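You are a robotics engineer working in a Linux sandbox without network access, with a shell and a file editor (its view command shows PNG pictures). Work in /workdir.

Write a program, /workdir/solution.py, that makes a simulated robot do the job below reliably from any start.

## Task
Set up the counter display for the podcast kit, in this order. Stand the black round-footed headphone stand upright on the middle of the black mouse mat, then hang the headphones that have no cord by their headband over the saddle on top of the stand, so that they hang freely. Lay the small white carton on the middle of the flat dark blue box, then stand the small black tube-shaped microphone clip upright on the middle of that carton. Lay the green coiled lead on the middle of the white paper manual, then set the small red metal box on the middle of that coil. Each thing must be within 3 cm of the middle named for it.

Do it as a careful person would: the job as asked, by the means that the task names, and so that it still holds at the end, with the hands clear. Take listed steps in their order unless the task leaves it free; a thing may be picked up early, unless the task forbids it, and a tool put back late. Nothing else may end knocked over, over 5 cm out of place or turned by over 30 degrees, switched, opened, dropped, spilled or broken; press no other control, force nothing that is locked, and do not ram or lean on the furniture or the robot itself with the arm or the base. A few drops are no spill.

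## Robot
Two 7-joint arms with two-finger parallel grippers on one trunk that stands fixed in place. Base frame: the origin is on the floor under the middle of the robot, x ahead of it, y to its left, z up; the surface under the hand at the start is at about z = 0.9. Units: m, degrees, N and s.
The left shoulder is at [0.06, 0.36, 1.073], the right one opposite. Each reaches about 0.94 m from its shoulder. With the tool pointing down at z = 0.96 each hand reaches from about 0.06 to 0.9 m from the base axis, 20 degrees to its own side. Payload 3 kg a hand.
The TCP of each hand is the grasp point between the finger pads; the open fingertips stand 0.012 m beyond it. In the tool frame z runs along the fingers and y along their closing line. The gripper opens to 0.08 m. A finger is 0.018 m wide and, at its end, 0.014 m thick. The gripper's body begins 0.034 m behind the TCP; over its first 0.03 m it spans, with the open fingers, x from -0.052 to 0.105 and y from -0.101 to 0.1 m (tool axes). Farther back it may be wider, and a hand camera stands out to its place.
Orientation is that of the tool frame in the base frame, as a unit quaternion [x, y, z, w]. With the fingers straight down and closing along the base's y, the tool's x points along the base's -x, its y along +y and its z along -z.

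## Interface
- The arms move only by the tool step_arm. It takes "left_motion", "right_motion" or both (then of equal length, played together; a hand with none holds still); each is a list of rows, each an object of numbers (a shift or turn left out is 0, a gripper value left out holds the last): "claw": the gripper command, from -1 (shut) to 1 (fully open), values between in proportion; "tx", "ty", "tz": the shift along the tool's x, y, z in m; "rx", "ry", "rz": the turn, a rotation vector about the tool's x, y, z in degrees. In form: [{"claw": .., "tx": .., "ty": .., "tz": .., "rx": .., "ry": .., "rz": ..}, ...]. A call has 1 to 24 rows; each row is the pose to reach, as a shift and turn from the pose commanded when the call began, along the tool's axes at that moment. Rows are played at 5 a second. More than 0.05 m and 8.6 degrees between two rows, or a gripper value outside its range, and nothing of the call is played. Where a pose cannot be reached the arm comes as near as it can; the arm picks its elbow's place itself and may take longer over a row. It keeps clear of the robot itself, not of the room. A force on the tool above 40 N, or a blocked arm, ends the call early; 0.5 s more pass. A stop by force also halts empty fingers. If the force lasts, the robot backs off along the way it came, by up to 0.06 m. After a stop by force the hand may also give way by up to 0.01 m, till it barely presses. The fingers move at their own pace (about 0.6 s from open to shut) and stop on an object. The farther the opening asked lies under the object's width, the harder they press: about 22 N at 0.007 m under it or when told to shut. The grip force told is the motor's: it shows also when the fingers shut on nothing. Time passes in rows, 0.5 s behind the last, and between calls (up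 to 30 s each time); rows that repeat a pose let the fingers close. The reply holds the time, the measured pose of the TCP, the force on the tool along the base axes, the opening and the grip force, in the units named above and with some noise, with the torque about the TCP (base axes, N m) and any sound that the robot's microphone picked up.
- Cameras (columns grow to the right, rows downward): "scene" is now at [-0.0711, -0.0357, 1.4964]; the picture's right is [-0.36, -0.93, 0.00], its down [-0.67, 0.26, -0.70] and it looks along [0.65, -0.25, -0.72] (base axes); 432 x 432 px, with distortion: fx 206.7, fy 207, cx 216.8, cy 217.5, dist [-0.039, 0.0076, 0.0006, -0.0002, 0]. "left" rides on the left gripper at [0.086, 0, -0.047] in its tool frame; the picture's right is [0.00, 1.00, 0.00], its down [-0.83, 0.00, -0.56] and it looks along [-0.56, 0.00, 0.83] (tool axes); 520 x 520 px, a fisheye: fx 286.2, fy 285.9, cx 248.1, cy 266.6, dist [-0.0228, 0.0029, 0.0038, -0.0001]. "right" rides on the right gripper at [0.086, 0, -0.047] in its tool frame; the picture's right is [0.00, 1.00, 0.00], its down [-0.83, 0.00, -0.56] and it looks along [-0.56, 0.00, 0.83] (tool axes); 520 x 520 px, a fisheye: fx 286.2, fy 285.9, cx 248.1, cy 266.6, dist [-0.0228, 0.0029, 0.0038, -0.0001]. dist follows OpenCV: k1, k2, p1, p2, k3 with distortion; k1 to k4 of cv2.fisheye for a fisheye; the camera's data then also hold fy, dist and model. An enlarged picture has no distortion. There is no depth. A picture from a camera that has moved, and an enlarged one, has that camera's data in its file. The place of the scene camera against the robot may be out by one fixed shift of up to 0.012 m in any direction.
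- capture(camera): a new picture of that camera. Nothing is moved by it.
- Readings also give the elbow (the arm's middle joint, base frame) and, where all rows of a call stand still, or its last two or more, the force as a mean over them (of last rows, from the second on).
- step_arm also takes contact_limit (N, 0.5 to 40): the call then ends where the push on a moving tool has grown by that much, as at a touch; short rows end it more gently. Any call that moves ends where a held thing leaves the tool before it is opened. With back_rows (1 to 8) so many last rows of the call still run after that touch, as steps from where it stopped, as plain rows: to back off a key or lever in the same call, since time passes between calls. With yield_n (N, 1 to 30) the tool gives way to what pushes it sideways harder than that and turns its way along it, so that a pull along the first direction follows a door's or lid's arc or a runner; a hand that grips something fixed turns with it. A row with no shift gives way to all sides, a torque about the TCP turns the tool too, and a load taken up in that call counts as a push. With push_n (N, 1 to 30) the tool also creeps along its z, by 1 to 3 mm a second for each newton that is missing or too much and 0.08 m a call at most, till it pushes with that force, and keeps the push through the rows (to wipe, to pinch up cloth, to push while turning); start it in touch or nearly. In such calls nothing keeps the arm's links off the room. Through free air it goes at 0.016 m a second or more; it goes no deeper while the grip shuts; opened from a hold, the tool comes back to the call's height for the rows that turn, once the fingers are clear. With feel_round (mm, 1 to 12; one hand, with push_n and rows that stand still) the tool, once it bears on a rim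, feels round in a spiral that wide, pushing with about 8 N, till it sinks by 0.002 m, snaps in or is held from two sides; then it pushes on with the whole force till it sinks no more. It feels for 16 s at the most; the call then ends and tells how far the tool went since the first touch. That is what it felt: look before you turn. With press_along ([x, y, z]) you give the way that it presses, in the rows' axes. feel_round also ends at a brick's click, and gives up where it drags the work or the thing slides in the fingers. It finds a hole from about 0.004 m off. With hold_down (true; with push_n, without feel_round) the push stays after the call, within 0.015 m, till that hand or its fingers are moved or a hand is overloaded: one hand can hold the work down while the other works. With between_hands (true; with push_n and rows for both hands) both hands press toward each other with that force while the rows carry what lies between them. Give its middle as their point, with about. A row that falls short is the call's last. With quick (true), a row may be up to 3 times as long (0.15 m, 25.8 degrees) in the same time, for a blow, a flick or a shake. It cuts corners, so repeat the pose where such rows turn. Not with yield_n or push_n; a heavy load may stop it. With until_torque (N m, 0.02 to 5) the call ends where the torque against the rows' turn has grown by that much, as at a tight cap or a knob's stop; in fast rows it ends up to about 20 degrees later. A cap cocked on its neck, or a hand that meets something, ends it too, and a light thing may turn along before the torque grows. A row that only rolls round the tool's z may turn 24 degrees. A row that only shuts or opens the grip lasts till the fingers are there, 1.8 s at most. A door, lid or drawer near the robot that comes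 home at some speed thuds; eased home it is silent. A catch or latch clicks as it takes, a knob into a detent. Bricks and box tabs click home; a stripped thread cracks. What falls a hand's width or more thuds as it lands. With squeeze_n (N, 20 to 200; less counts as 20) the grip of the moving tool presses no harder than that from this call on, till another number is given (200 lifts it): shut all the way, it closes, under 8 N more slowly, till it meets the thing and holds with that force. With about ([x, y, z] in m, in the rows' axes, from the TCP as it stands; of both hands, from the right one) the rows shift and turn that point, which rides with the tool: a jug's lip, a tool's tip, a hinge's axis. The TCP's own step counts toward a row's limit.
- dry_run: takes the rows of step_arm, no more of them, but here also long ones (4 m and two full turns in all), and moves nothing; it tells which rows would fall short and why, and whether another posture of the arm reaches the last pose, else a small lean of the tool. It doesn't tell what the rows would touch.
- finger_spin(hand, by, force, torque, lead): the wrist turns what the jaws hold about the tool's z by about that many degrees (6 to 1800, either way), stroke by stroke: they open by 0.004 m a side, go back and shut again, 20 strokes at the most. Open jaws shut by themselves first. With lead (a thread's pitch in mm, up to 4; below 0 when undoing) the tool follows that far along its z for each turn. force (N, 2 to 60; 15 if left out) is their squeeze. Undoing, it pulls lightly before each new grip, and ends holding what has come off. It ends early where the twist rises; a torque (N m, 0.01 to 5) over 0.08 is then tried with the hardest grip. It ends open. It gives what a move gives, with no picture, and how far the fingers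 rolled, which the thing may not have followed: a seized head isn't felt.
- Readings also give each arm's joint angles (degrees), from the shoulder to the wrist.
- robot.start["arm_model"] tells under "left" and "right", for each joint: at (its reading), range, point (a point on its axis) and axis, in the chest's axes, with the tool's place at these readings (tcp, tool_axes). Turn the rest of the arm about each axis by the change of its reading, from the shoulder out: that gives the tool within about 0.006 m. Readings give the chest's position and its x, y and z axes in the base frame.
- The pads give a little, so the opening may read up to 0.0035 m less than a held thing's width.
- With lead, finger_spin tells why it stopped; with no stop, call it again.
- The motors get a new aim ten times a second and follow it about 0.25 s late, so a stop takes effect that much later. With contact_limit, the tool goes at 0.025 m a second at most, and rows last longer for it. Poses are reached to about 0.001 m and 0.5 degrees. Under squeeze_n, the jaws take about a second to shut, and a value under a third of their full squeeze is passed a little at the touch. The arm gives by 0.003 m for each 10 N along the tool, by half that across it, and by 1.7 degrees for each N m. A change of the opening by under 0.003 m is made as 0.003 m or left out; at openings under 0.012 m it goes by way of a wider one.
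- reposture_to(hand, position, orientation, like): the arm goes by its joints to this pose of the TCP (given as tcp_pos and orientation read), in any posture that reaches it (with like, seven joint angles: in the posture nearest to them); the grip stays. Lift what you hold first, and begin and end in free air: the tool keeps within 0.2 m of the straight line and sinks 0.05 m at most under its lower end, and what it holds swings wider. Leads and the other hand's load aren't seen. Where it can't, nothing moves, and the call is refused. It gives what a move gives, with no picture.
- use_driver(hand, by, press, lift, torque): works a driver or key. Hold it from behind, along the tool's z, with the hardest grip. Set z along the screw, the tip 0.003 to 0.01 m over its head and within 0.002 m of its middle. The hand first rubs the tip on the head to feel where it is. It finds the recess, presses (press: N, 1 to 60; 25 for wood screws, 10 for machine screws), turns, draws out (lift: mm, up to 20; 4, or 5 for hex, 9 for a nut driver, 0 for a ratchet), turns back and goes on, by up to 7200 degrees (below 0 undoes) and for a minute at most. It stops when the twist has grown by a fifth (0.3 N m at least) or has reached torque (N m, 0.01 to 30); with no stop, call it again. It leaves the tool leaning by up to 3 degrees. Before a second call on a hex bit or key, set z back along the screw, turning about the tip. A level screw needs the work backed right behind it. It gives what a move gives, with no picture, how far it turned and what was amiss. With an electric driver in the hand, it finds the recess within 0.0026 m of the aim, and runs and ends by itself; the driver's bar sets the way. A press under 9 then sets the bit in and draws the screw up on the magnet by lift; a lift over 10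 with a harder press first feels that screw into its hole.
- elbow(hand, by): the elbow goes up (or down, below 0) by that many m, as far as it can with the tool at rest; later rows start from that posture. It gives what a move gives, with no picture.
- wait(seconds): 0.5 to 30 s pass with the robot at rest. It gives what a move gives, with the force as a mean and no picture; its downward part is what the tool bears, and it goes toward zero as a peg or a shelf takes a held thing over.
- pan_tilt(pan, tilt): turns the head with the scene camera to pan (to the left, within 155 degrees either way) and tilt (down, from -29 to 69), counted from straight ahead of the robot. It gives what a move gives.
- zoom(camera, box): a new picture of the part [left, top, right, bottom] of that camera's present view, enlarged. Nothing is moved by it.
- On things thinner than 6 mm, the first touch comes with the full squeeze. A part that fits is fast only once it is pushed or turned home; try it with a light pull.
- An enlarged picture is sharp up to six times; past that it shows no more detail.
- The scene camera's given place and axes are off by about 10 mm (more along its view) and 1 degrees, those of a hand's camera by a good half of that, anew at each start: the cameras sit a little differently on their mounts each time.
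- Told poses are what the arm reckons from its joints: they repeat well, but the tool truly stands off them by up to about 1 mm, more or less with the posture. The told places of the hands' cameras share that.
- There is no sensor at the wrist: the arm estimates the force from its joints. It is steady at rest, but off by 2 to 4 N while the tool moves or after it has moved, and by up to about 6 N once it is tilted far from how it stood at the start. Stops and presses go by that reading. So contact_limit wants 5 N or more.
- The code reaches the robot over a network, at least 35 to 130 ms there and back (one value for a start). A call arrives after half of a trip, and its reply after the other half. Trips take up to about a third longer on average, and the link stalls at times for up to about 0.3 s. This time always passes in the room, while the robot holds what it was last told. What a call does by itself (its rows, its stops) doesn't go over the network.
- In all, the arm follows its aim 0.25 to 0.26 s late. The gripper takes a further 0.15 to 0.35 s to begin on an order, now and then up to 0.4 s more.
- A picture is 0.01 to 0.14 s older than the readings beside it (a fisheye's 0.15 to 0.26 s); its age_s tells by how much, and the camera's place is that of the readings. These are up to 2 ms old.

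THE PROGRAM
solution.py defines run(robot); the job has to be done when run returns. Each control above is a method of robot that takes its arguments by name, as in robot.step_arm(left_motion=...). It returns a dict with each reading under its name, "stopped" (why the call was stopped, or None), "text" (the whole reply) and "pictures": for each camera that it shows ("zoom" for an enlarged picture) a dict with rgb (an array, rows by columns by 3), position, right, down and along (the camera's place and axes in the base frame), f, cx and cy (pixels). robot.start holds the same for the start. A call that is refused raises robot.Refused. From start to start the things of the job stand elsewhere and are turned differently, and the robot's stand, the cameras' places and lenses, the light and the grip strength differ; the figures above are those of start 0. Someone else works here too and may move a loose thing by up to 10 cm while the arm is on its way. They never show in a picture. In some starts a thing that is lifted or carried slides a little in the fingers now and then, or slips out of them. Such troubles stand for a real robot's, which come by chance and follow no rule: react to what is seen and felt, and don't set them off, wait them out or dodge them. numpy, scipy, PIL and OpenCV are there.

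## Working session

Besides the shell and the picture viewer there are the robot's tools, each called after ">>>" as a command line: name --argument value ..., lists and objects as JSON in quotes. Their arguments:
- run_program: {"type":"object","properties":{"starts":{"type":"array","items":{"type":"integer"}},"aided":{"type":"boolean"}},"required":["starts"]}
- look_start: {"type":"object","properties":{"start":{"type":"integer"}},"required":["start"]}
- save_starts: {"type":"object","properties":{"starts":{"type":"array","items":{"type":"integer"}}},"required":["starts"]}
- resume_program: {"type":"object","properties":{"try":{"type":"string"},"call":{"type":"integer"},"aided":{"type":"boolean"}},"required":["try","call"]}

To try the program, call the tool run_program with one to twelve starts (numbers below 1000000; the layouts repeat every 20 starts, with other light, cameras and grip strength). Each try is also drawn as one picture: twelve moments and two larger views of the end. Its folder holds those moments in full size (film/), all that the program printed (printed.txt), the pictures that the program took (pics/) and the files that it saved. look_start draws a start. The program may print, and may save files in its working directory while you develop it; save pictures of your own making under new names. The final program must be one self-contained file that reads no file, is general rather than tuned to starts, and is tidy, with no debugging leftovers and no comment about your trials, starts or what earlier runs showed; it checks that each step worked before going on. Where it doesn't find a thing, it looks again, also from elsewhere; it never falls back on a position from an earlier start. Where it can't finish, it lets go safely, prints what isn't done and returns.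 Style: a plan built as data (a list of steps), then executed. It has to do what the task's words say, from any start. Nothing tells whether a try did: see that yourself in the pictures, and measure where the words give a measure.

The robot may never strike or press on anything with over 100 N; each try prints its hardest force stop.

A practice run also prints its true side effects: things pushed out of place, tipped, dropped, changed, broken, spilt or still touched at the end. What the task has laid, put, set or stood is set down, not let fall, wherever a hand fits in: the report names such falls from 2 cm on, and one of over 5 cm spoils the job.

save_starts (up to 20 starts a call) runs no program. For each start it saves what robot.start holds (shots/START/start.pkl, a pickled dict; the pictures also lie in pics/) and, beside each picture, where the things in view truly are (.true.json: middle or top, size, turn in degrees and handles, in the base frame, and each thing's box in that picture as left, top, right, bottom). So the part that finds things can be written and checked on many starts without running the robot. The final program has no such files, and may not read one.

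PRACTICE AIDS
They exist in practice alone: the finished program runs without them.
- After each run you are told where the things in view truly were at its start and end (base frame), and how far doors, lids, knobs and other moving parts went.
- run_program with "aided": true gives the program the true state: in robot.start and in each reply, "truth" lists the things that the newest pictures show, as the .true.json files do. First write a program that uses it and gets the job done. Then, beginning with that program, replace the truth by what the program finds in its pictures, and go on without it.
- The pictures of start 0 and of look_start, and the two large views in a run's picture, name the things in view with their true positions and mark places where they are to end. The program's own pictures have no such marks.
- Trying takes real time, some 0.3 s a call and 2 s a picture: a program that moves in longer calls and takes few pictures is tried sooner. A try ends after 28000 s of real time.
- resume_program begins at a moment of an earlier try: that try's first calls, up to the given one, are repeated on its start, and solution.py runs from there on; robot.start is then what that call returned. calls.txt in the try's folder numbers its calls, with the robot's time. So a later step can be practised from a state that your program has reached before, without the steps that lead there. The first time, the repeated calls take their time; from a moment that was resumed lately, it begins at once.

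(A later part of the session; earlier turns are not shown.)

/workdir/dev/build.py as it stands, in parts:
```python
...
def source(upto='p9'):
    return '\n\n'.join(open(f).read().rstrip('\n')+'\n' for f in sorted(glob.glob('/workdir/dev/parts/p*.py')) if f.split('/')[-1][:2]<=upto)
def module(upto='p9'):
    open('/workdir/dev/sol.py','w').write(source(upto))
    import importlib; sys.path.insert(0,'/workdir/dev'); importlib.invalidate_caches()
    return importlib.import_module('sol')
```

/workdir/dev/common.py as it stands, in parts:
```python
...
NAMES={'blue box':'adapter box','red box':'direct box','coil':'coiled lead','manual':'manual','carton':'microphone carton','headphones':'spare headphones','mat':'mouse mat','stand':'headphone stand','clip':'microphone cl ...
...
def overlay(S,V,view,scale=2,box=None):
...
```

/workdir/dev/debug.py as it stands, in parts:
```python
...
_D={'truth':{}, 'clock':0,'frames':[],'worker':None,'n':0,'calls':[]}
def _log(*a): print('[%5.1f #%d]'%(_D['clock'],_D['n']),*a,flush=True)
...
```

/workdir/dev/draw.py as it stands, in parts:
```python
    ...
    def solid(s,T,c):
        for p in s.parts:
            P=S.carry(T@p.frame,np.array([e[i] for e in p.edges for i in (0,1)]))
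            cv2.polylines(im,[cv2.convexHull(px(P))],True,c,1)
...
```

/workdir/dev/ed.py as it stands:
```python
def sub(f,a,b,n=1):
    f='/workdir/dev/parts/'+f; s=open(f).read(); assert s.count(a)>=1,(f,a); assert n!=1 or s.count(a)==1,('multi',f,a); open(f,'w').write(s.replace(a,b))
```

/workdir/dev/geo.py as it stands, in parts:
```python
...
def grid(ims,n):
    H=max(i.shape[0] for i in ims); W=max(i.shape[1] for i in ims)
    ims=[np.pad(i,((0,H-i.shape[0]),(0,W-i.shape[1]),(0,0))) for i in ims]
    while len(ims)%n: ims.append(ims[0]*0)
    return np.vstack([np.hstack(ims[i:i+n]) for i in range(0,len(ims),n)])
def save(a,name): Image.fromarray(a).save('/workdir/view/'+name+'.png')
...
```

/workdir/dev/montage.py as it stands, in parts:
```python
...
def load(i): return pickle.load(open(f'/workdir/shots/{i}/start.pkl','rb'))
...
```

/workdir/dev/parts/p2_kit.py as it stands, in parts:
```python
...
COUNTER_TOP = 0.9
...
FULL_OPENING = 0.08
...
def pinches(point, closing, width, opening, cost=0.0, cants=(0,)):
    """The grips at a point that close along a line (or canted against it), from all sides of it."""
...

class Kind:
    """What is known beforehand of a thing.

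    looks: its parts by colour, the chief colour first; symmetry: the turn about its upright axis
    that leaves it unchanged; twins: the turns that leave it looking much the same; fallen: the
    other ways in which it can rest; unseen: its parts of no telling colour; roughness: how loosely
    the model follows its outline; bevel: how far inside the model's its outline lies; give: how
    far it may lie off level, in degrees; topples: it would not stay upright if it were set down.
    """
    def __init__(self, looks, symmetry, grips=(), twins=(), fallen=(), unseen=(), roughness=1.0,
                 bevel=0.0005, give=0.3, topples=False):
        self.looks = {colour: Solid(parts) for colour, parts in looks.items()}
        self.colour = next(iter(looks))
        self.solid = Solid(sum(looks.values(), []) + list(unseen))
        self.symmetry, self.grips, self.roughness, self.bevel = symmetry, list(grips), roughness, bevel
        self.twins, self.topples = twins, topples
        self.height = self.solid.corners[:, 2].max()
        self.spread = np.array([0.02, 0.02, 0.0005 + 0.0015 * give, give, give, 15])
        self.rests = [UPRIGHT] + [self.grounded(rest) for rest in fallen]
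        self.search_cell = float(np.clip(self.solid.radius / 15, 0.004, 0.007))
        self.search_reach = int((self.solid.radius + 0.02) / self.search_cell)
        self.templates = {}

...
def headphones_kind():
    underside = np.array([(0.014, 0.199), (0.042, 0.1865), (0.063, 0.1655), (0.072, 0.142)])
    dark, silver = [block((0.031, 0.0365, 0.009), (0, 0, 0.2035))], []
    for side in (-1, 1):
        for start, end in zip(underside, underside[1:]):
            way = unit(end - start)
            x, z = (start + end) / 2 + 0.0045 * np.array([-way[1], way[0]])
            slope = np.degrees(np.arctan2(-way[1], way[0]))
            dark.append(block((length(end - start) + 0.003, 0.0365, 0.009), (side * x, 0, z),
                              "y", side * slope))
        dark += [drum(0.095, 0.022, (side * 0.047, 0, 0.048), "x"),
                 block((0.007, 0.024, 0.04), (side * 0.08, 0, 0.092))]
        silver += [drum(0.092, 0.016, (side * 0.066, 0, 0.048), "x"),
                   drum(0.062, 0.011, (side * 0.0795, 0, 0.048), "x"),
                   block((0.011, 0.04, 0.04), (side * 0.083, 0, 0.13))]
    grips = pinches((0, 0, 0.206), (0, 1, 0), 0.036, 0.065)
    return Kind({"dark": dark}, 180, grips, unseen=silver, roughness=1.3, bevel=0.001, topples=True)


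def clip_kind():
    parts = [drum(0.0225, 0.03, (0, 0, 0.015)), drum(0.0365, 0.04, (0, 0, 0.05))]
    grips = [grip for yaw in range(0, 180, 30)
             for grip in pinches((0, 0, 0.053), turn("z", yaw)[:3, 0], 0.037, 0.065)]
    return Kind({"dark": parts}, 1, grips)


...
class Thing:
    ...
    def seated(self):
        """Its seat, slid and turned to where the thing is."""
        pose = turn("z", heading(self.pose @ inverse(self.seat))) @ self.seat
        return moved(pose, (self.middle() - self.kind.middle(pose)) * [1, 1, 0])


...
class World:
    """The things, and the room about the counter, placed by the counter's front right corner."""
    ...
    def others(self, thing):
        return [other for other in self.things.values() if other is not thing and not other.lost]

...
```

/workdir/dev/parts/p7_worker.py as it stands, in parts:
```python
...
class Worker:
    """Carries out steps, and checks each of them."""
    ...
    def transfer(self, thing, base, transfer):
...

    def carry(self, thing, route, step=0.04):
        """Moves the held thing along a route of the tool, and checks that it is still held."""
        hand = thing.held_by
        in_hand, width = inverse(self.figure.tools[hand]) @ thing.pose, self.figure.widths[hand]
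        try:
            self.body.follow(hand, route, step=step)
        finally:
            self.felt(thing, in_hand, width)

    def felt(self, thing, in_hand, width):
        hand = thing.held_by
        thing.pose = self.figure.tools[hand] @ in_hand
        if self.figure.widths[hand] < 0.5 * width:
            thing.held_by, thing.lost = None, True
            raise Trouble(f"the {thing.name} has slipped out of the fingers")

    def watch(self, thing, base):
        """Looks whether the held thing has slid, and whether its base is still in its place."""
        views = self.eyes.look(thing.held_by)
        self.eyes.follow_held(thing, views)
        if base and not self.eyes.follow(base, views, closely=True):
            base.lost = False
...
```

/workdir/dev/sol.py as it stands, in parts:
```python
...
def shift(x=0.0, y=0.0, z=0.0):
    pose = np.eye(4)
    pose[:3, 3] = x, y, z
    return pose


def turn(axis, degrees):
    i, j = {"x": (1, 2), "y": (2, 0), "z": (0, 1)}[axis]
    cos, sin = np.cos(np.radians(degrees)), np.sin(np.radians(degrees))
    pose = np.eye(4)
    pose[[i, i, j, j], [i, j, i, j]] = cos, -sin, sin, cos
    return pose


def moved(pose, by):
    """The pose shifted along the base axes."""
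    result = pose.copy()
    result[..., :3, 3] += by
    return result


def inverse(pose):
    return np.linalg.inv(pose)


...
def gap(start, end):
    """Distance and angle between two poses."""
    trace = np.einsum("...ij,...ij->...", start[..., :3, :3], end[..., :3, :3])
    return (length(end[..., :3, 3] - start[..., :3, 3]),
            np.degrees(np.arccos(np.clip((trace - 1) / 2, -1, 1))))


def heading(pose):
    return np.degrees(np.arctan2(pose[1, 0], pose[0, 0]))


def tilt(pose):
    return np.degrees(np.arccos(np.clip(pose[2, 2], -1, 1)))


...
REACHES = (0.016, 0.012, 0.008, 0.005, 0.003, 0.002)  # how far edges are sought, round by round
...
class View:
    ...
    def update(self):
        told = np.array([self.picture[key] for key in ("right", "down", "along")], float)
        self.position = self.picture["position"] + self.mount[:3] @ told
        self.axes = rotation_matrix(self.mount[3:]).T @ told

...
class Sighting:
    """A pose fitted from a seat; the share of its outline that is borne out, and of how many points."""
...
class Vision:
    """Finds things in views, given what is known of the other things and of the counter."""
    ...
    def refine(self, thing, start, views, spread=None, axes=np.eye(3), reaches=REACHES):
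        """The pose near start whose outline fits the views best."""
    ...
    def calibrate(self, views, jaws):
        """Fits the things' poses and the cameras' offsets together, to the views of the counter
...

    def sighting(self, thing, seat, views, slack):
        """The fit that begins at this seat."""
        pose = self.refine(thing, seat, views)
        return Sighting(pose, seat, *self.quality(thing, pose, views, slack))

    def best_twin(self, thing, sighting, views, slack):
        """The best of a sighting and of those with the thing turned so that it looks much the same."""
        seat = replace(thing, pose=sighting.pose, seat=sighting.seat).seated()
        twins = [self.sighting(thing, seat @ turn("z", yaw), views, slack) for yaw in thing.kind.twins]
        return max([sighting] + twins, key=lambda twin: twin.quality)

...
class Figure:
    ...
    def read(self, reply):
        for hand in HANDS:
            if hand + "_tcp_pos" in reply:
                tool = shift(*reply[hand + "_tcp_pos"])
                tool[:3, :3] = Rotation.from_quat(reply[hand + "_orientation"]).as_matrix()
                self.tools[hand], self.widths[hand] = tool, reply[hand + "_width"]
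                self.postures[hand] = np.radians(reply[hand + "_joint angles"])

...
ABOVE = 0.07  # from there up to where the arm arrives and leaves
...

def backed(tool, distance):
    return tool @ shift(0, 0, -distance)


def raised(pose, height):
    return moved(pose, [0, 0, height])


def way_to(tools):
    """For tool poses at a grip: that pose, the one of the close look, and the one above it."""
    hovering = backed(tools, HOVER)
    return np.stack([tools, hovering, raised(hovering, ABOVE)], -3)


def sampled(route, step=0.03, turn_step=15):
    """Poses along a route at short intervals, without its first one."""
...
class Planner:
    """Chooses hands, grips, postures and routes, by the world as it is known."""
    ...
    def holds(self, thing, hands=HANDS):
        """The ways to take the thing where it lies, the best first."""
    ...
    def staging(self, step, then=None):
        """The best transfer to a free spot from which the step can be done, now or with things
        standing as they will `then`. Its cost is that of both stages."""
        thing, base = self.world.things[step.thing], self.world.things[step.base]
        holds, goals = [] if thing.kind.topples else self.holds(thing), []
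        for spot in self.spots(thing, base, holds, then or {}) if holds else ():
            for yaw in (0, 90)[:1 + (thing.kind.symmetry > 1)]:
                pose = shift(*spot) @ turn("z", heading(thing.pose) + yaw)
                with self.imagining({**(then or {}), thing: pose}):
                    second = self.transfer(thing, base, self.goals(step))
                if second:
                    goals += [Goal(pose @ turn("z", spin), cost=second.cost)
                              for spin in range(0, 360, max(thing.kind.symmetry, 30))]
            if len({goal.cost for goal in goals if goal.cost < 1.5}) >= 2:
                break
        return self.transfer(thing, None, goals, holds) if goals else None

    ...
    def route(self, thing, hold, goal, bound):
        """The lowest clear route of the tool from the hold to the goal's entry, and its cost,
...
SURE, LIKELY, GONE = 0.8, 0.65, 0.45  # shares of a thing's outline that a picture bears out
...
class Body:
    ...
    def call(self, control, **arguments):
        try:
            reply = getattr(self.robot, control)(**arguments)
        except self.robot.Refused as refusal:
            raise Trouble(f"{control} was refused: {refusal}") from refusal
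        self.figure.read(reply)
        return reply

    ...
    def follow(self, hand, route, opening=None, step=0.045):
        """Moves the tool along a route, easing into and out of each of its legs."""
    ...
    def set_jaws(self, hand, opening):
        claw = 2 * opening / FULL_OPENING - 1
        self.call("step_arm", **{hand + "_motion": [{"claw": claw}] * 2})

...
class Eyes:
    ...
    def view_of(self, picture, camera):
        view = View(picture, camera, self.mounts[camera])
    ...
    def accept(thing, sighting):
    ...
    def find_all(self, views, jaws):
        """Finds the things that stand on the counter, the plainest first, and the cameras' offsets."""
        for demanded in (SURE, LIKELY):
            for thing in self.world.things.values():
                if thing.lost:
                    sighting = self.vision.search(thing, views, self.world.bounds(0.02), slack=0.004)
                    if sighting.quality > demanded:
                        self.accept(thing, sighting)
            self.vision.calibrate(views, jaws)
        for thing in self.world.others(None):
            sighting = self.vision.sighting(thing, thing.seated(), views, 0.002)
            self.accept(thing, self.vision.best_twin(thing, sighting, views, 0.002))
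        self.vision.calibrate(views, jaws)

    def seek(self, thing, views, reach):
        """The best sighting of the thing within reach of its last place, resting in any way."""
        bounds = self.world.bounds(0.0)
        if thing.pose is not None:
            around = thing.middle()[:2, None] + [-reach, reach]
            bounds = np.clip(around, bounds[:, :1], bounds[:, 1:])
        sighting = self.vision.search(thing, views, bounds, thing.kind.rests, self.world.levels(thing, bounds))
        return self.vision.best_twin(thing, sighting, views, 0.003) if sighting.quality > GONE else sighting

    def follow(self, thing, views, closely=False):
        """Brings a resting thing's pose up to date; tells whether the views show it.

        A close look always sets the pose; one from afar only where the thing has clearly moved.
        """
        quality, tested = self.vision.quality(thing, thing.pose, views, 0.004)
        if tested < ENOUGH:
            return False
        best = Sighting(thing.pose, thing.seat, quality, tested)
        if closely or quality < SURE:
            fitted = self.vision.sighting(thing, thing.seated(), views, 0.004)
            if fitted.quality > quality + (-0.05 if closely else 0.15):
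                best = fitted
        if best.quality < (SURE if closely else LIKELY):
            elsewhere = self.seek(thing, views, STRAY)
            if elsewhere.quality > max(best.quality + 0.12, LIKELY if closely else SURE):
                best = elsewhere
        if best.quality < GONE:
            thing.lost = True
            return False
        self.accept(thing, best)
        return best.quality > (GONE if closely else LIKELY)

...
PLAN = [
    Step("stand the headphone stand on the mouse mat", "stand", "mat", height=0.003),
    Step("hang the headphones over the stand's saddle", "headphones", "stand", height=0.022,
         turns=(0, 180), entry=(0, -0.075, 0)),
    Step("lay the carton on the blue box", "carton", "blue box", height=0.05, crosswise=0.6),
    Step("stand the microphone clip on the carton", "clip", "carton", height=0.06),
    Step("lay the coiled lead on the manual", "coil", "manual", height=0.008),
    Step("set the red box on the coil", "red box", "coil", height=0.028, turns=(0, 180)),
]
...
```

```bash
cd /workdir; cat > solution.py <<'E'
import numpy as np
def run(robot):
    def show(r):
        t={e['name']:e for e in r.get('truth',[])}.get('spare headphones')
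        p=np.array(r['right_tcp_pos'])
        print(r['clock'],p,r['right_width'],r['right_grip_force'],r['right_ft_force'],r['stopped'],t and (np.round(np.array(t['centre'])-p,4),t['yaw'],t['tilt']))
    show(robot.step_arm(right_motion=[{'tz':0.018}]))
    show(robot.step_arm(right_motion=[{'claw':-1}]*2))
    for i in range(16):
        r=robot.step_arm(right_motion=[{'tz':-0.01 if i<8 else 0,'ty':0 if i<8 else 0.006}]); show(r)
        if r['right_width']<0.02: break
    r=robot.wait(seconds=1); show(r)
E
```

```text
(no output)
```

>>> resume_program --try "009_start4" --call 37 --aided true

```text
start 4: the program ran to its end; ended at 84 s after 4 calls; force stops 0; side effects: spare headphones is still touched; picture: runs/011_start4/film.png
truly, at the start (base frame, m): headphone stand middle [0.277, 0.201, 1.011], turned 102.0 degrees; mouse mat middle [0.271, -0.013, 0.901], turned -70.0 degrees; spare headphones middle [0.42, -0.318, 1.004], turned -162.0 degrees; headphone stand saddle top [0.277, 0.201, 1.121], turned 102.0 degrees; microphone carton middle [0.58, 0.188, 0.93], turned 0.0 degrees; adapter box middle [0.578, -0.121, 0.925], turned -77.0 degrees; microphone clip middle [0.466, 0.308, 0.935], turned 39.0 degrees; coiled lead middle [0.566, -0.618, 0.915], turned 5.0 degrees; manual middle [0.271, -0.546, 0.909], turned -123.0 degrees; direct box middle [0.582, -0.386, 0.912], turned 107.0 degrees
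truly, at the end (base frame, m): headphone stand middle [0.27, -0.012, 1.014], turned 50.0 degrees; mouse mat middle [0.271, -0.013, 0.901], turned -70.0 degrees; spare headphones middle [0.419, -0.318, 1.018], turned -162.0 degrees; headphone stand saddle top [0.27, -0.012, 1.124], turned 50.0 degrees; microphone carton middle [0.58, 0.188, 0.93], turned 0.0 degrees; adapter box middle [0.578, -0.121, 0.925], turned -77.0 degrees; microphone clip middle [0.466, 0.308, 0.935], turned 39.0 degrees; coiled lead middle [0.566, -0.618, 0.915], turned 5.0 degrees; manual middle [0.271, -0.546, 0.909], turned -123.0 degrees; direct box middle [0.582, -0.386, 0.912], turned 107.0 degrees; offcut of cable middle [0.237, -0.602, 0.882]
truly, parts that move: channel four level knob turns from 0 (shut) to 270 (open) degrees: 110 at the start, 110 to 110 on the way, 110 at the end; channel four bass knob turns from 0 (shut) to 270 (open) degrees: 70 at the start, 70 to 70 on the way, 70 at the end; channel three level knob turns from 0 (shut) to 270 (open) degrees: 160 at the start, 160 to 160 on the way, 160 at the end; channel four treble knob turns from 0 (shut) to 270 (open) degrees: 135 at the start, 135 to 135 on the way, 135 at the end; channel three bass knob turns from 0 (shut) to 270 (open) degrees: 110 at the start, 110 to 110 on the way, 110 at the end; channel two level knob turns from 0 (shut) to 270 (open) degrees: 135 at the start, 135 to 135 on the way, 135 at the end; channel three treble knob turns from 0 (shut) to 270 (open) degrees: 70 at the start, 70 to 70 on the way, 70 at the end; channel four input slides from 0 (shut) to 0 (open) mm: -0 at the start, -0 to -0 on the way, -0 at the end
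78.5 [ 0.4217 -0.3174  1.088 ] 0.0651 0.1 [-1.6, -1.7, -0.1] None (array([-0.0017, -0.0006, -0.084 ]), -162.0, 0)
81.0 [ 0.4218 -0.3172  1.0884] 0.0125 38.8 [-1.3, -1.6, -0.4] None (array([-0.0028, -0.0008, -0.0804]), -162.0, 0)
82.6 [ 0.4216 -0.3173  1.0981] 0.0125 39.3 [-1.9, 0.8, -3.3] None (array([-0.0026, -0.0007, -0.0801]), -162.0, 0)
84.2 [ 0.4216 -0.3173  1.0982] 0.0125 38.7 [-1.8, 0.6, -3.5] None (array([-0.0026, -0.0007, -0.0802]), -162.0, 0)
```

```bash
cd /workdir; grep -n "CHOOSE coil" -A48 runs/009_start4/printed.txt | cut -c1-260 | head -64
```

```text
170:[183.8 #94] CHOOSE coil -> manual right cost 0.1/0.9 lean 14 h 3 0.4s
171-[187.3 #95] reposture_to l dq 0 [0.38 0.32 1.42] w 0.0655 g 0.0 F [-0.3, -2.4, 1.5] 
172-[189.2 #96] reposture_to r dq 4 [ 0.576 -0.554  1.044] w 0.0199 g 0.1 F [-1.3, -0.4, -0.4] 
173-[189.2 #97] capture right frame 38
174-[189.2 #97]   follow coil close True  q 0.91 n 322 moved 1 mm 1 at [ 0.567 -0.618  0.915] y3 t0 ERR 1 0 0 a-1 (tilt 0) 0.1s
175-[190.8 #98] step_arm r rows 4 [ 0.577 -0.555  0.976] w 0.025 g 0.1 F [-0.5, -0.3, 0.3] 
176-[190.8 #99] capture right frame 39
177-[190.8 #99]   follow coil close True  q 0.90 n 268 moved 1 mm 1 at [ 0.567 -0.618  0.915] y4 t0 ERR 1 0 0 a0 (tilt 0) 0.1s
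178-[192.0 #100] step_arm r rows 2 [ 0.574 -0.554  0.964] w 0.025 g 0.1 F [-1.1, -1.2, 0.4] 
179-[194.4 #101] step_arm r rows 9 guard [ 0.561 -0.556  0.922] w 0.025 g 0.1 F [-2.4, -1.0, 0.3] 
180-[194.4 #102] capture right frame 40
181-[194.4 #102]   follow coil close True  q 0.90 n 139 moved 1 mm 0 at [ 0.568 -0.619  0.915] y4 t0 ERR 2 -1 0 a0 (tilt 0) 0.1s
182-[196.0 #103] step_arm r rows 2 [ 0.562 -0.556  0.922] w 0.0175 g 39.2 F [-2.9, -1.1, 0.4] 
183-[198.8 #104] step_arm r rows 17 [ 0.428 -0.542  0.954] w 0.0 g 30.0 F [-0.3, -0.1, 0.5] stopped in row 11 (right hand): the held thing left the tool; the commanded pose is now the measured one
184-lay the coiled lead on the manual: the coil has slipped out of the fingers
185-[201.2 #105] reposture_to r dq 1 [ 0.38 -0.5   1.42] w 0.0 g 30.5 F [-1.8, -1.2, -1.8] 
186-[201.2 #106] capture left frame 41
187-[201.2 #107] capture right frame 42
188-[201.2 #108] capture scene frame 43
189-[201.2 #108]   seek coil 0.25 q 0.91 n 946 at [ 0.462 -0.6    0.915] y-30 t0 ERR 1 1 0 a-14 (tilt 0) 4.5s
190:[201.2 #108] CHOOSE coil -> manual right cost 0.1/0.7 lean 14 h 3 0.4s
191-[208.8 #109] reposture_to r dq 3 [ 0.506 -0.554  1.045] w 0.0 g 30.1 F [-0.8, -1.3, 0.6] 
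192-[208.8 #110] capture right frame 44
193-[208.8 #110]   follow manual far True  q 0.93 n 62 moved 13 mm 3 at [ 0.271 -0.546  0.904] y57 t0 ERR 0 0 -5 a0 (tilt 0) 0.0s
194-[208.8 #110]   follow coil close True  q 0.91 n 326 moved 2 mm 9 at [ 0.463 -0.602  0.915] y-21 t0 ERR 2 -1 0 a-5 (tilt 0) 0.1s
195-[210.4 #111] step_arm r rows 4 [ 0.498 -0.548  0.975] w 0.025 g 0.1 F [-0.3, -0.5, 0.8] 
196-[210.4 #112] capture right frame 45
197-[210.4 #112]   follow coil close True  q 0.91 n 272 moved 1 mm 3 at [ 0.462 -0.601  0.915] y-18 t0 ERR 1 0 0 a-2 (tilt 0) 0.1s
198-[211.6 #113] step_arm r rows 2 [ 0.493 -0.546  0.964] w 0.025 g 0.1 F [0.6, -1.8, 0.0] 
199-[214.0 #114] step_arm r rows 9 guard [ 0.483 -0.542  0.921] w 0.025 g 0.1 F [0.0, -1.2, 0.6] 
200-[214.0 #115] capture right frame 46
201-[214.0 #115]   follow coil close True  q 0.90 n 142 moved 2 mm 5 at [ 0.463 -0.602  0.914] y-13 t0 ERR 2 -1 -1 a4 (tilt 0) 0.1s
202-[216.0 #116] step_arm r rows 6 [ 0.495 -0.546  1.046] w 0.025 g 0.1 F [-1.8, 0.2, -1.5] 
203-lay the coiled lead on the manual: the coil has moved
204:[216.0 #116] CHOOSE coil -> manual right cost 0.6/0.8 lean 29 h 3 0.5s
205-[217.9 #117] reposture_to r dq 4 [ 0.505 -0.547  1.039] w 0.025 g 0.1 F [-0.9, 0.3, -0.7] 
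206-[217.9 #118] capture right frame 47
207-[217.9 #118]   follow coil close True  q 0.96 n 298 moved 2 mm 2 at [ 0.462 -0.601  0.915] y-15 t0 ERR 1 0 0 a2 (tilt 0) 0.1s
208-[219.6 #119] step_arm r rows 4 [ 0.504 -0.548  0.969] w 0.025 g 0.0 F [0.0, 0.4, 0.2] 
209-[219.6 #120] capture right frame 48
210-[219.6 #120]   follow coil close True  q 0.92 n 256 moved 1 mm 1 at [ 0.462 -0.602  0.915] y-15 t0 ERR 1 -1 0 a1 (tilt 0) 0.1s
211-[220.8 #121] step_arm r rows 2 [ 0.5   -0.548  0.959] w 0.025 g 0.0 F [0.9, 0.1, 0.7] 
212-[223.2 #122] step_arm r rows 9 guard [ 0.48  -0.541  0.922] w 0.025 g 0.0 F [0.9, -0.7, 0.9] 
213-[223.2 #123] capture right frame 49
214-[223.2 #123]   follow coil close True  q 0.92 n 152 moved 1 mm 4 at [ 0.462 -0.602  0.915] y-19 t0 ERR 1 -1 0 a-2 (tilt 0) 0.1s
215-[224.8 #124] step_arm r rows 2 [ 0.479 -0.541  0.922] w 0.0175 g 38.8 F [0.3, -0.7, 0.6] 
216-[227.6 #125] step_arm r rows 11 [ 0.305 -0.493  0.952] w 0.0175 g 39.1 F [-0.8, 0.1, -4.1] 
217-[227.6 #126] capture right frame 50
218-[227.6 #126]   held coil q 0.89 n 126 moved 0 mm 0 at [ 0.271 -0.546  0.945] y-32 t0 ERR -1 -2 0 a1 (tilt 1)
219-[227.6 #126]   follow manual close True  q 0.86 n 50 moved 2 mm 1 at [ 0.272 -0.543  0.904] y57 t0 ERR 1 3 -5 a1 (tilt 0) 0.0s
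220-[228.9 #127] step_arm r rows 2 [ 0.306 -0.491  0.944] w 0.0175 g 38.7 F [-1.5, -1.4, -2.0] 
221-[230.8 #128] step_arm r rows 13 guard [ 0.306 -0.491  0.935] w 0.0175 g 39.2 F [-1.2, -1.1, -1.5] stopped in row 6 (right hand): the force on the tool changed by as much as was asked; the commanded pose now lies on the row's line, as far along as the tool 
222-[230.8 #128]   lowered True dz 5.2
223-[232.0 #129] step_arm r rows 2 [ 0.306 -0.491  0.935] w 0.0254 g 0.1 F [-1.7, -0.6, 0.5] 
224-[234.2 #130] step_arm r rows 8 [ 0.329 -0.505  1.052] w 0.0254 g 0.1 F [-1.0, -0.4, -0.6] 
225-[234.2 #131] capture right frame 51
226-[234.2 #131]   follow coil close True  q 0.91 n 271 moved 2 mm 0 at [ 0.273 -0.543  0.924] y-32 t0 ERR 1 -1 -4 a1 (tilt 1) 0.1s
227-[234.2 #131]   follow manual close True  q 0.94 n 104 moved 8 mm 0 at [ 0.271 -0.546  0.911] y57 t0 ERR 0 0 2 a1 (tilt 0) 0.0s
228-[234.2 #131] PERFORMED coil True 0.0036
229-[234.2 #131] CHOOSE red box -> coil right cost 0.2/1.9 lean 14 h 3 0.4s
230-[237.0 #132] reposture_to r dq 4 [ 0.585 -0.399  1.041] w 0.0254 g 0.0 F [-2.1, -1.3, 0.8] 
231-[237.0 #133] capture right frame 52
232-[237.0 #133]   follow red box close True  q 0.93 n 62 moved 2 mm 0 at [ 0.582 -0.386  0.913] y107 t0 ERR 0 0 1 a0 (tilt 0) 0.0s
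233-[238.6 #134] step_arm r rows 4 [ 0.586 -0.399  0.972] w 0.0714 g 0.0 F [-0.9, 0.4, 1.8] 
```

```bash
cd /workdir; sed -i "s/0.018}/0.007}/; s/r\['right_width'\]<0.02/r['right_width']<0.004/" solution.py
```

```text
(no output)
```

>>> resume_program --try "009_start4" --call 37 --aided true

```text
start 4: the program ran to its end; ended at 95 s after 19 calls; force stops 0; side effects: spare headphones is still touched; picture: runs/012_start4/film.png
truly, at the start (base frame, m): headphone stand middle [0.277, 0.201, 1.011], turned 102.0 degrees; mouse mat middle [0.271, -0.013, 0.901], turned -70.0 degrees; spare headphones middle [0.42, -0.318, 1.004], turned -162.0 degrees; headphone stand saddle top [0.277, 0.201, 1.121], turned 102.0 degrees; microphone carton middle [0.58, 0.188, 0.93], turned 0.0 degrees; adapter box middle [0.578, -0.121, 0.925], turned -77.0 degrees; microphone clip middle [0.466, 0.308, 0.935], turned 39.0 degrees; coiled lead middle [0.566, -0.618, 0.915], turned 5.0 degrees; manual middle [0.271, -0.546, 0.909], turned -123.0 degrees; direct box middle [0.582, -0.386, 0.912], turned 107.0 degrees
truly, at the end (base frame, m): headphone stand middle [0.27, -0.012, 1.014], turned 50.0 degrees; mouse mat middle [0.271, -0.013, 0.901], turned -70.0 degrees; spare headphones middle [0.405, -0.273, 1.085], turned -162.0 degrees; headphone stand saddle top [0.27, -0.012, 1.124], turned 50.0 degrees; microphone carton middle [0.58, 0.188, 0.93], turned 0.0 degrees; adapter box middle [0.578, -0.121, 0.925], turned -77.0 degrees; microphone clip middle [0.466, 0.308, 0.935], turned 39.0 degrees; coiled lead middle [0.566, -0.618, 0.915], turned 5.0 degrees; manual middle [0.271, -0.546, 0.909], turned -123.0 degrees; direct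 box middle [0.582, -0.386, 0.912], turned 107.0 degrees
78.5 [ 0.4219 -0.317   1.0996] 0.0651 0.1 [-1.9, -1.7, 0.0] None (array([-0.0019, -0.001 , -0.0956]), -162.0, 0)
80.4 [ 0.4221 -0.3171  1.0994] 0.0359 39.3 [-1.1, -1.5, 0.2] None (array([-0.0021, -0.0009, -0.0954]), -162.0, 0)
81.2 [ 0.4216 -0.3173  1.1092] 0.0359 38.5 [-1.8, -1.1, -3.6] None (array([-0.0016, -0.0007, -0.0952]), -162.0, 0)
82.0 [ 0.4215 -0.3174  1.1202] 0.0359 39.1 [-1.7, -0.1, -4.1] None (array([-0.0015, -0.0006, -0.0952]), -162.0, 0)
82.8 [ 0.4215 -0.3177  1.129 ] 0.0359 38.9 [-1.0, 0.2, -3.5] None (array([-0.0025, -0.0003, -0.095 ]), -162.0, 0)
83.6 [ 0.4217 -0.3176  1.1395] 0.0359 39.1 [0.0, -0.5, -4.2] None (array([-0.0017, -0.0004, -0.0955]), -162.0, 0)
84.4 [ 0.4219 -0.3175  1.1493] 0.0359 39.4 [-0.4, -0.7, -4.1] None (array([-0.0019, -0.0005, -0.0953]), -162.0, 0)
85.2 [ 0.4219 -0.3173  1.1594] 0.0359 39.8 [-0.8, -0.5, -4.0] None (array([-0.0019, -0.0007, -0.0954]), -162.0, 0)
86.0 [ 0.4218 -0.3174  1.1696] 0.0359 39.4 [-0.6, -0.4, -4.4] None (array([-0.0018, -0.0006, -0.0956]), -162.0, 0)
86.8 [ 0.4221 -0.3175  1.1788] 0.0359 39.1 [-0.6, -2.4, -4.5] None (array([-0.0021, -0.0005, -0.0948]), -162.0, 0)
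87.7 [ 0.42   -0.3121  1.1789] 0.0359 39.4 [-0.1, -2.9, -2.9] None (array([-0.002 , -0.0009, -0.0949]), -162.0, 0)
88.5 [ 0.4187 -0.3058  1.1794] 0.0359 39.4 [0.3, -2.5, -3.4] None (array([-0.0017, -0.0012, -0.0954]), -162.0, 0)
89.3 [ 0.4166 -0.3003  1.1794] 0.0359 39.1 [0.0, -2.9, -2.9] None (array([-0.0016, -0.0007, -0.0954]), -162.0, 0)
90.1 [ 0.4142 -0.2949  1.1799] 0.0359 39.0 [1.1, -2.7, -2.8] None (array([-0.0022, -0.0011, -0.0949]), -162.0, 0)
90.9 [ 0.4128 -0.2889  1.179 ] 0.0359 39.2 [0.7, -1.8, -2.4] None (array([-0.0018, -0.0011, -0.095 ]), -162.0, 0)
91.7 [ 0.4112 -0.2835  1.1792] 0.0359 38.5 [-0.6, -1.1, -3.6] None (array([-0.0022, -0.0005, -0.0952]), -162.0, 0)
92.5 [ 0.4094 -0.2778  1.1797] 0.0359 38.5 [-1.1, -0.8, -3.7] None (array([-0.0024, -0.0002, -0.0957]), -162.0, 0)
93.3 [ 0.4075 -0.2721  1.18  ] 0.0359 38.3 [-0.9, -1.4, -3.2] None (array([-0.0025, -0.0009, -0.095 ]), -162.0, 0)
94.9 [ 0.4075 -0.2721  1.18  ] 0.0359 38.8 [-0.7, -1.4, -3.1] None (array([-0.0025, -0.0009, -0.095 ]), -162.0, 0)
```

```bash
cd /workdir/dev; python - <<'E'
from ed import sub
# helpers up front
sub('p5_planner.py','''def backed(tool, distance):
    return tool @ shift(0, 0, -distance)


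def raised(pose, height):
    return moved(pose, [0, 0, height])


''','')
sub('p1_geometry.py','''def inverse(pose):''','''def raised(pose, height):
    return moved(pose, [0, 0, height])


def backed(tool, distance):
    return tool @ shift(0, 0, -distance)


def inverse(pose):''')
sub('p2_kit.py','''    grips = pinches((0, 0, 0.206), (0, 1, 0), 0.036, 0.065)
    return Kind({"dark": dark}, 180, grips, unseen=silver, roughness=1.3, bevel=0.001, topples=True)''',
'''    grips = pinches((0, 0, 0.205), (0, 1, 0), 0.036, 0.065)
    grips += [replace(grip, tool=backed(grip.tool, 0.02)) for side in (-1, 1)
              for grip in pinches((side * 0.0605, 0, 0.048), (1, 0, 0), 0.049, 0.07, 1.0)]
    return Kind({"dark": dark}, 180, grips, fallen=[turn("x", 100.5)], unseen=silver, roughness=1.3,
                bevel=0.001, topples=True)''')
sub('p2_kit.py','''    return Kind({"dark": parts}, 1, grips)''','''    return Kind({"dark": parts}, 1, grips, fallen=[turn("x", 90)])''')
sub('p2_kit.py','''        self.spread = np.array([0.02, 0.02, 0.0005 + 0.0015 * give, give, give, 15])
''','''        self.spread = leeway(give)
''')
sub('p2_kit.py','''class Kind:''','''def leeway(give):
    """How far a fit may move a thing along and about the base axes, if it may tilt by `give`."""
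    return np.array([0.02, 0.02, 0.0005 + 0.0015 * give, give, give, 15])


class Kind:''')
sub('p5_planner.py','''holds, goals = [] if thing.kind.topples else self.holds(thing), []''','''holds, goals = [] if thing.kind.topples and tilt(thing.pose) < 45 else self.holds(thing), []''')
sub('p3_vision.py','''    def sighting(self, thing, seat, views, slack):
        """The fit that begins at this seat."""
        pose = self.refine(thing, seat, views)
        return Sighting(pose, seat, *self.quality(thing, pose, views, slack))
''','''    def sighting(self, thing, seat, views, slack, spread=None):
        """The fit that begins at this seat."""
        pose = self.refine(thing, seat, views, spread)
        return Sighting(pose, seat, *self.quality(thing, pose, views, slack))

    def askew(self, thing, sighting, views):
        """The sighting, or a clearly better one in which the thing leans on something."""
        best = self.sighting(thing, sighting.pose, views, 0.002)
        level, bar = best, best.quality + 0.06
        for lean in [np.eye(4)] + [turn(axis, degrees) for axis in "xy" for degrees in (-15, 15)]:
            middle = thing.kind.middle(sighting.pose)
            start = shift(*middle) @ lean @ shift(*-middle) @ sighting.pose
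            start = raised(start, max(COUNTER_TOP - carry(start, thing.kind.solid.corners)[:, 2].min(), 0))
            pose = self.refine(thing, start, views, leeway(10), reaches=REACHES[:2] + REACHES)
            quality, tested = self.quality(thing, pose, views)
            if quality > max(bar, best.quality):
                best = Sighting(pose, pose, quality, tested)
        return sighting if best is level else best
''')
sub('p6_body.py','''            self.accept(thing, self.vision.best_twin(thing, sighting, views, 0.002))
        self.vision.calibrate(views, jaws)
''','''            self.accept(thing, self.vision.best_twin(thing, sighting, views, 0.002))
        self.vision.calibrate(views, jaws)
        for thing in self.world.others(None):
            if tilt(thing.pose) > 1:
                thing.seat = thing.pose
''')
sub('p6_body.py','''        return self.vision.best_twin(thing, sighting, views, 0.003) if sighting.quality > GONE else sighting
''','''        if sighting.quality > GONE:
            sighting = self.vision.best_twin(thing, sighting, views, 0.003)
        if len(views) > 1 and 0.3 < sighting.quality < 0.92:
            sighting = self.vision.askew(thing, sighting, views)
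        return sighting
''')
sub('p6_body.py','''            fitted = self.vision.sighting(thing, thing.seated(), views, 0.004)
            if fitted.quality > quality + (-0.05 if closely else 0.15):
                best = fitted''','''            fitted = self.vision.sighting(thing, thing.seated(), views, 0.004, leeway(0.3))
            if fitted.quality > quality - 0.05:
                best = fitted''')
sub('p6_body.py','''        self.accept(thing, best)
        return''','''        if closely or (best.quality > max(quality + 0.15, SURE) and gap(best.pose, thing.pose)[0] > 0.015):
            self.accept(thing, best)
        return''')
sub('p7_worker.py','''        try:
            self.body.follow(hand, route, step=step)
        finally:
            self.felt(thing, in_hand, width)

    def felt(self, thing, in_hand, width):
        hand = thing.held_by
        thing.pose = self.figure.tools[hand] @ in_hand
        if self.figure.widths[hand] < 0.5 * width:
            thing.held_by, thing.lost = None, True
''','''        try:
            self.body.follow(hand, route, step=step)
        except Trouble:
            self.body.call("wait", seconds=1)
            raise
        finally:
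            self.felt(thing, in_hand, width)

    def felt(self, thing, in_hand, width):
        """Has the held thing go with the hand, unless the fingers have closed on nothing."""
        hand = thing.held_by
        thing.pose = self.figure.tools[hand] @ in_hand
        if self.figure.widths[hand] < 0.3 * width:
            thing.held_by, thing.lost = None, True
            self.body.follow(hand, [raised(self.figure.tools[hand], ABOVE)], FULL_OPENING)
''')
sub('p7_worker.py','def carry(self, thing, route, step=0.04):','def carry(self, thing, route, step=0.03):')
sub('p8_plan.py','height=0.028, turns=(0, 180))','height=0.028, turns=(25, 155, 205, 335))')
E
cat >> debug.py <<'E'
_DROP={}
_carry=Worker.carry
def _carry2(self,thing,route,**k):
    if thing.name in _DROP and len(route)>2:
        share=_DROP.pop(thing.name); hand=thing.held_by
        ih,w=inverse(self.figure.tools[hand])@thing.pose,self.figure.widths[hand]
        tools=sampled(route); n=int(share*len(tools))
        self.body.follow(hand,[route[0]]+([tools[n]] if n else []))
        _log('PRACTICE DROP',thing.name)
        self.body.set_jaws(hand,min(w+0.02,0.08)); self.body.follow(hand,[raised(self.figure.tools[hand],0.02)]); self.body.set_jaws(hand,0)
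        self.felt(thing,ih,w)
    return _carry(self,thing,route,**k)
Worker.carry=_carry2
E
cat > mk.py <<'E'
import sys,build
s=build.source()
if 'final' not in sys.argv:
    s+=open('/workdir/dev/debug.py').read()
    for a in sys.argv[1:]: s+=a+'\n'
compile(s,'solution.py','exec'); open('/workdir/solution.py','w').write(s); print(len(s.split('\n')),'lines')
E
cat > replay.py <<'E'
from common import *
S=build.module('p8')
from sol import *
class FakeRobot:
    class Refused(Exception): pass
    def __init__(s,start): s.start=start
def rec(run): return pickle.load(open('/workdir/runs/%s/rec.pkl'%run,'rb'))
def restore(R,i,w=None):
    f=R['frames'][i]
    w=w or Worker(FakeRobot(R['start'])); F=w.figure
    F.tools.update(f['tools']); F.postures.update(f['postures']); F.widths.update(f['widths'])
    for c,m in f['mounts'].items(): w.eyes.mounts[c][:]=m
    if f['corner']:
        if w.world is None:
            w.world=w.eyes.world=World(*f['corner']); w.eyes.vision=Vision(w.world); w.planner=Planner(w.world,F)
        for n,(p,s,h,l) in f['things'].items():
            t=w.world.things[n]; t.pose,t.seat,t.held_by,t.lost=p,s,h,l
    return w,w.eyes.view_of(f['picture'],f['camera'])
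def views_of(R,ids):
    w=None; vs=[]
    for i in ids: w,v=restore(R,i,w); vs.append(v)
    return w,vs
def terr(R,i,t,pose):
    e=R['frames'][i]['truth'].get(NAMES.get(t.name))
    s='%s y%d t%d'%(np.round(t.kind.middle(pose),3),heading(pose),tilt(pose))
    return s+(' ERR %s yaw %s tilt %s'%(np.round((t.kind.middle(pose)-e['centre'])*1000),e['yaw'],e['tilt']) if e else '')
E
cat > t_fall.py <<'E'
from replay import *
for run,ids in (('009_start4',[15,16,17]),('008_start0',[15,16,17])):
    R=rec(run); w,vs=views_of(R,ids); t=w.world.things['headphones']; t0=time.time()
    s=w.eyes.seek(t,vs,0.25); print(run,s.quality,s.tested,terr(R,ids[-1],t,s.pose),time.time()-t0)
    w.eyes.accept(t,s)
    if run=='008_start0': w.world.things['clip'].lost=True
    save(grid([overlay(S,w.eyes.vision,v) for v in vs[:2]],2),run)
    t0=time.time(); H=w.planner.holds(t); print(len(H),[(h.hand[0],round(h.cost,1),round(180-tilt(h.tool))) for h in H[:12]])
    goals=w.planner.goals(PLAN[1]); T=w.planner.transfer(t,w.world.things['stand'],goals)
    if T: print(T.hold.hand,T.cost,180-tilt(T.hold.tool),[(np.round(p[:3,3],3),round(180-tilt(p))) for p in T.route],T.route[-1][2,0],time.time()-t0)
E
python t_fall.py
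```

```text
009_start4 0.9504636408003904 609.7 [ 0.357 -0.157  0.937] y-158 t100 ERR [-1.  0. -1.] yaw -158.0 tilt 100 1.9895563125610352
146 [('l', np.float64(1.0), 5), ('l', np.float64(1.0), 5), ('l', np.float64(1.1), 5), ('l', np.float64(1.1), 5), ('l', np.float64(1.1), 5), ('l', np.float64(1.1), 5), ('l', np.float64(1.2), 5), ('l', np.float64(1.2), 5), ('l', np.float64(1.2), 10), ('l', np.float64(1.2), 10), ('l', np.float64(1.2), 20), ('l', np.float64(1.2), 20)]
right 4.053450600208374 25.336991317415624 [(array([ 0.318, -0.223,  1.065]), 25), (array([ 0.38 , -0.16 ,  1.065]), 26), (array([ 0.303, -0.119,  1.065]), 75), (array([ 0.303, -0.119,  1.001]), 75)] 0.9658487166472715 0.5053932666778564
008_start0 0.9569395017793594 697.5 [0.416 0.012 0.938] y-82 t100 ERR [0. 1. 1.] yaw 98.0 tilt 101 1.0310170650482178
220 [('r', np.float64(1.0), 4), ('r', np.float64(1.0), 4), ('r', np.float64(1.0), 4), ('r', np.float64(1.0), 4), ('l', np.float64(1.0), 4), ('l', np.float64(1.0), 4), ('l', np.float64(1.0), 4), ('l', np.float64(1.0), 4), ('r', np.float64(1.1), 4), ('r', np.float64(1.1), 4), ('l', np.float64(1.1), 4), ('l', np.float64(1.1), 4)]
right 2.184564809089205 10.527736084525827 [(array([0.459, 0.079, 0.998]), 11), (array([0.339, 0.033, 0.998]), 42), (array([ 0.332, -0.096,  0.998]), 90), (array([ 0.332, -0.096,  0.996]), 90)] 0.9999998580204684 0.267195463180542
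```

```bash
cd /workdir/dev; cat >> debug.py <<'E'
_RESUME=None; _ONLY=None
_run2=run
class _Proxy:
    def __init__(s,r,start): s._r=r; s.start=start
    def __getattr__(s,n): return getattr(s._r,n)
def run(robot):
    if _RESUME:
        R=pickle.load(open('/workdir/runs/%s/rec.pkl'%_RESUME[0],'rb')); f=R['frames'][_RESUME[1]]
        robot=_Proxy(robot,{**R['start'],**robot.start})
        def survey(w):
            _D['worker']=w; w.figure.read(w.body.call('wait',seconds=0.5))
            for c,m in f['mounts'].items(): w.eyes.mounts[c][:]=m
            w.world=w.eyes.world=World(*f['corner']); w.eyes.vision=Vision(w.world); w.planner=Planner(w.world,w.figure)
            for n,(p,s,h,l) in f['things'].items():
                t=w.world.things[n]; t.pose,t.seat,t.held_by,t.lost=p,s,h,l
        Worker.survey=survey
    if _ONLY:
        p=Worker.perform; Worker.perform=lambda self,steps: p(self,steps) if steps[0].thing in _ONLY else True
    _run2(robot)
E
python mk.py "_RESUME=('009_start4',15)" "_ONLY=['headphones']"
```

```text
2001 lines
```

>>> resume_program --try "009_start4" --call 43 --aided true

```text
start 4: the program ran to its end; ended at 146 s after 35 calls; force stops 0; side effects: none; picture: runs/013_start4/film.png
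truly, at the start (base frame, m): headphone stand middle [0.277, 0.201, 1.011], turned 102.0 degrees; mouse mat middle [0.271, -0.013, 0.901], turned -70.0 degrees; spare headphones middle [0.42, -0.318, 1.004], turned -162.0 degrees; headphone stand saddle top [0.277, 0.201, 1.121], turned 102.0 degrees; microphone carton middle [0.58, 0.188, 0.93], turned 0.0 degrees; adapter box middle [0.578, -0.121, 0.925], turned -77.0 degrees; microphone clip middle [0.466, 0.308, 0.935], turned 39.0 degrees; coiled lead middle [0.566, -0.618, 0.915], turned 5.0 degrees; manual middle [0.271, -0.546, 0.909], turned -123.0 degrees; direct box middle [0.582, -0.386, 0.912], turned 107.0 degrees
truly, at the end (base frame, m): headphone stand middle [0.27, -0.012, 1.014], turned 50.0 degrees; mouse mat middle [0.271, -0.013, 0.901], turned -70.0 degrees; spare headphones middle [0.274, -0.015, 1.032], turned -134.0 degrees; headphone stand saddle top [0.27, -0.012, 1.124], turned 50.0 degrees; microphone carton middle [0.58, 0.188, 0.93], turned 0.0 degrees; adapter box middle [0.578, -0.121, 0.925], turned -77.0 degrees; microphone clip middle [0.466, 0.308, 0.935], turned 39.0 degrees; coiled lead middle [0.566, -0.618, 0.915], turned 5.0 degrees; manual middle [0.271, -0.546, 0.909], turned -123.0 degrees; direct box middle [0.582, -0.386, 0.912], turned 107.0 degrees
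ilt 96) 0.3s
[122.0 #19]   follow headphones close True  q 0.75 n 58 moved 1 mm 0 at [ 0.294 -0.074  0.938] y-146 t100 ERR 0 1 -5 a1 (tilt 96) 0.4s
[124.7 #20] step_arm r rows 2 [ 0.272 -0.151  0.969] w 0.0507 g 38.8 F [-1.4, -0.4, 1.4] 
[130.7 #21] step_arm r rows 24 [ 0.304 -0.119  1.043] w 0.0499 g 35.3 F [-0.7, 0.2, -3.1] 
[132.1 #22] step_arm r rows 4 [ 0.303 -0.12   0.995] w 0.0499 g 35.6 F [-0.7, 0.3, -2.2] 
[132.1 #23] capture right frame 9
[132.1 #23]   held headphones q 0.77 n 34 moved 6 mm 3 at [ 0.325 -0.06   1.049] y-129 t2 ERR 0 0 1 a2 (tilt 2)
[132.1 #23]   follow stand close False  q 0.65 n 18 moved 0 mm 0 at [ 0.268 -0.011  1.014] y50 t0 ERR -2 1 0 a1 (tilt 0) 0.0s
[132.1 #24] capture scene frame 10
[132.1 #25] capture left frame 11
[135.2 #26] step_arm r rows 10 [ 0.246 -0.069  0.996] w 0.0499 g 35.5 F [-0.1, 1.3, -2.7] 
[135.2 #27] capture right frame 12
[135.2 #27]   held headphones q 0.77 n 38 moved 0 mm 0 at [ 0.269 -0.011  1.052] y-129 t0 ERR 1 0 1 a2 (tilt 4)
[135.2 #27]   follow stand close False  q 0.68 n 15 moved 0 mm 0 at [ 0.268 -0.011  1.014] y50 t0 ERR -2 1 0 a1 (tilt 0) 0.0s
[135.2 #28] capture scene frame 13
[135.2 #29] capture left frame 14
[136.6 #30] step_arm r rows 2 [ 0.244 -0.07   0.988] w 0.0499 g 34.9 F [-0.6, 1.5, -1.3] 
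[138.7 #31] step_arm r rows 14 guard [ 0.245 -0.07   0.979] w 0.0499 g 35.6 F [-0.5, 1.8, -0.9] stopped in row 8 (right hand): the force on the tool changed by as much as was asked; the commanded pose now lies on the row's line, as far along as the tool got
[138.7 #31]   lowered True dz 5.1
[140.1 #32] step_arm r rows 2 [ 0.245 -0.071  0.979] w 0.0698 g 0.0 F [-0.5, 1.3, 0.4] 
[142.4 #33] step_arm r rows 8 [ 0.288 -0.105  1.046] w 0.0698 g 0.0 F [0.5, 1.9, -0.7] 
[142.4 #34] capture right frame 15
[142.4 #34]   follow headphones close True  q 0.84 n 100 moved 5 mm 5 at [ 0.274 -0.014  1.031] y-134 t0 ERR 0 1 -1 a-1 (tilt 0) 0.1s
[142.4 #34]   seek stand 0.13 q 0.00 n 0  0.2s
[142.4 #34]   follow stand close True  q 0.74 n 26 moved 2 mm 0 at [ 0.268 -0.009  1.014] y50 t0 ERR -2 3 0 a0 (tilt 0) 0.2s
[142.4 #34] PERFORMED headphones True 0.0061
[145.8 #35] reposture_to r dq 1 [ 0.379 -0.5    1.42 ] w 0.0698 g 0.0 F [0.5, -0.7, -1.0] 
done: stand the headphone stand on the mouse mat
done: hang the headphones over the stand's saddle
NOT DONE: lay the carton on the blue box
NOT DONE: stand the microphone clip on the carton
NOT DONE: lay the coiled lead on the manual
NOT DONE: set the red box on the coil
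```

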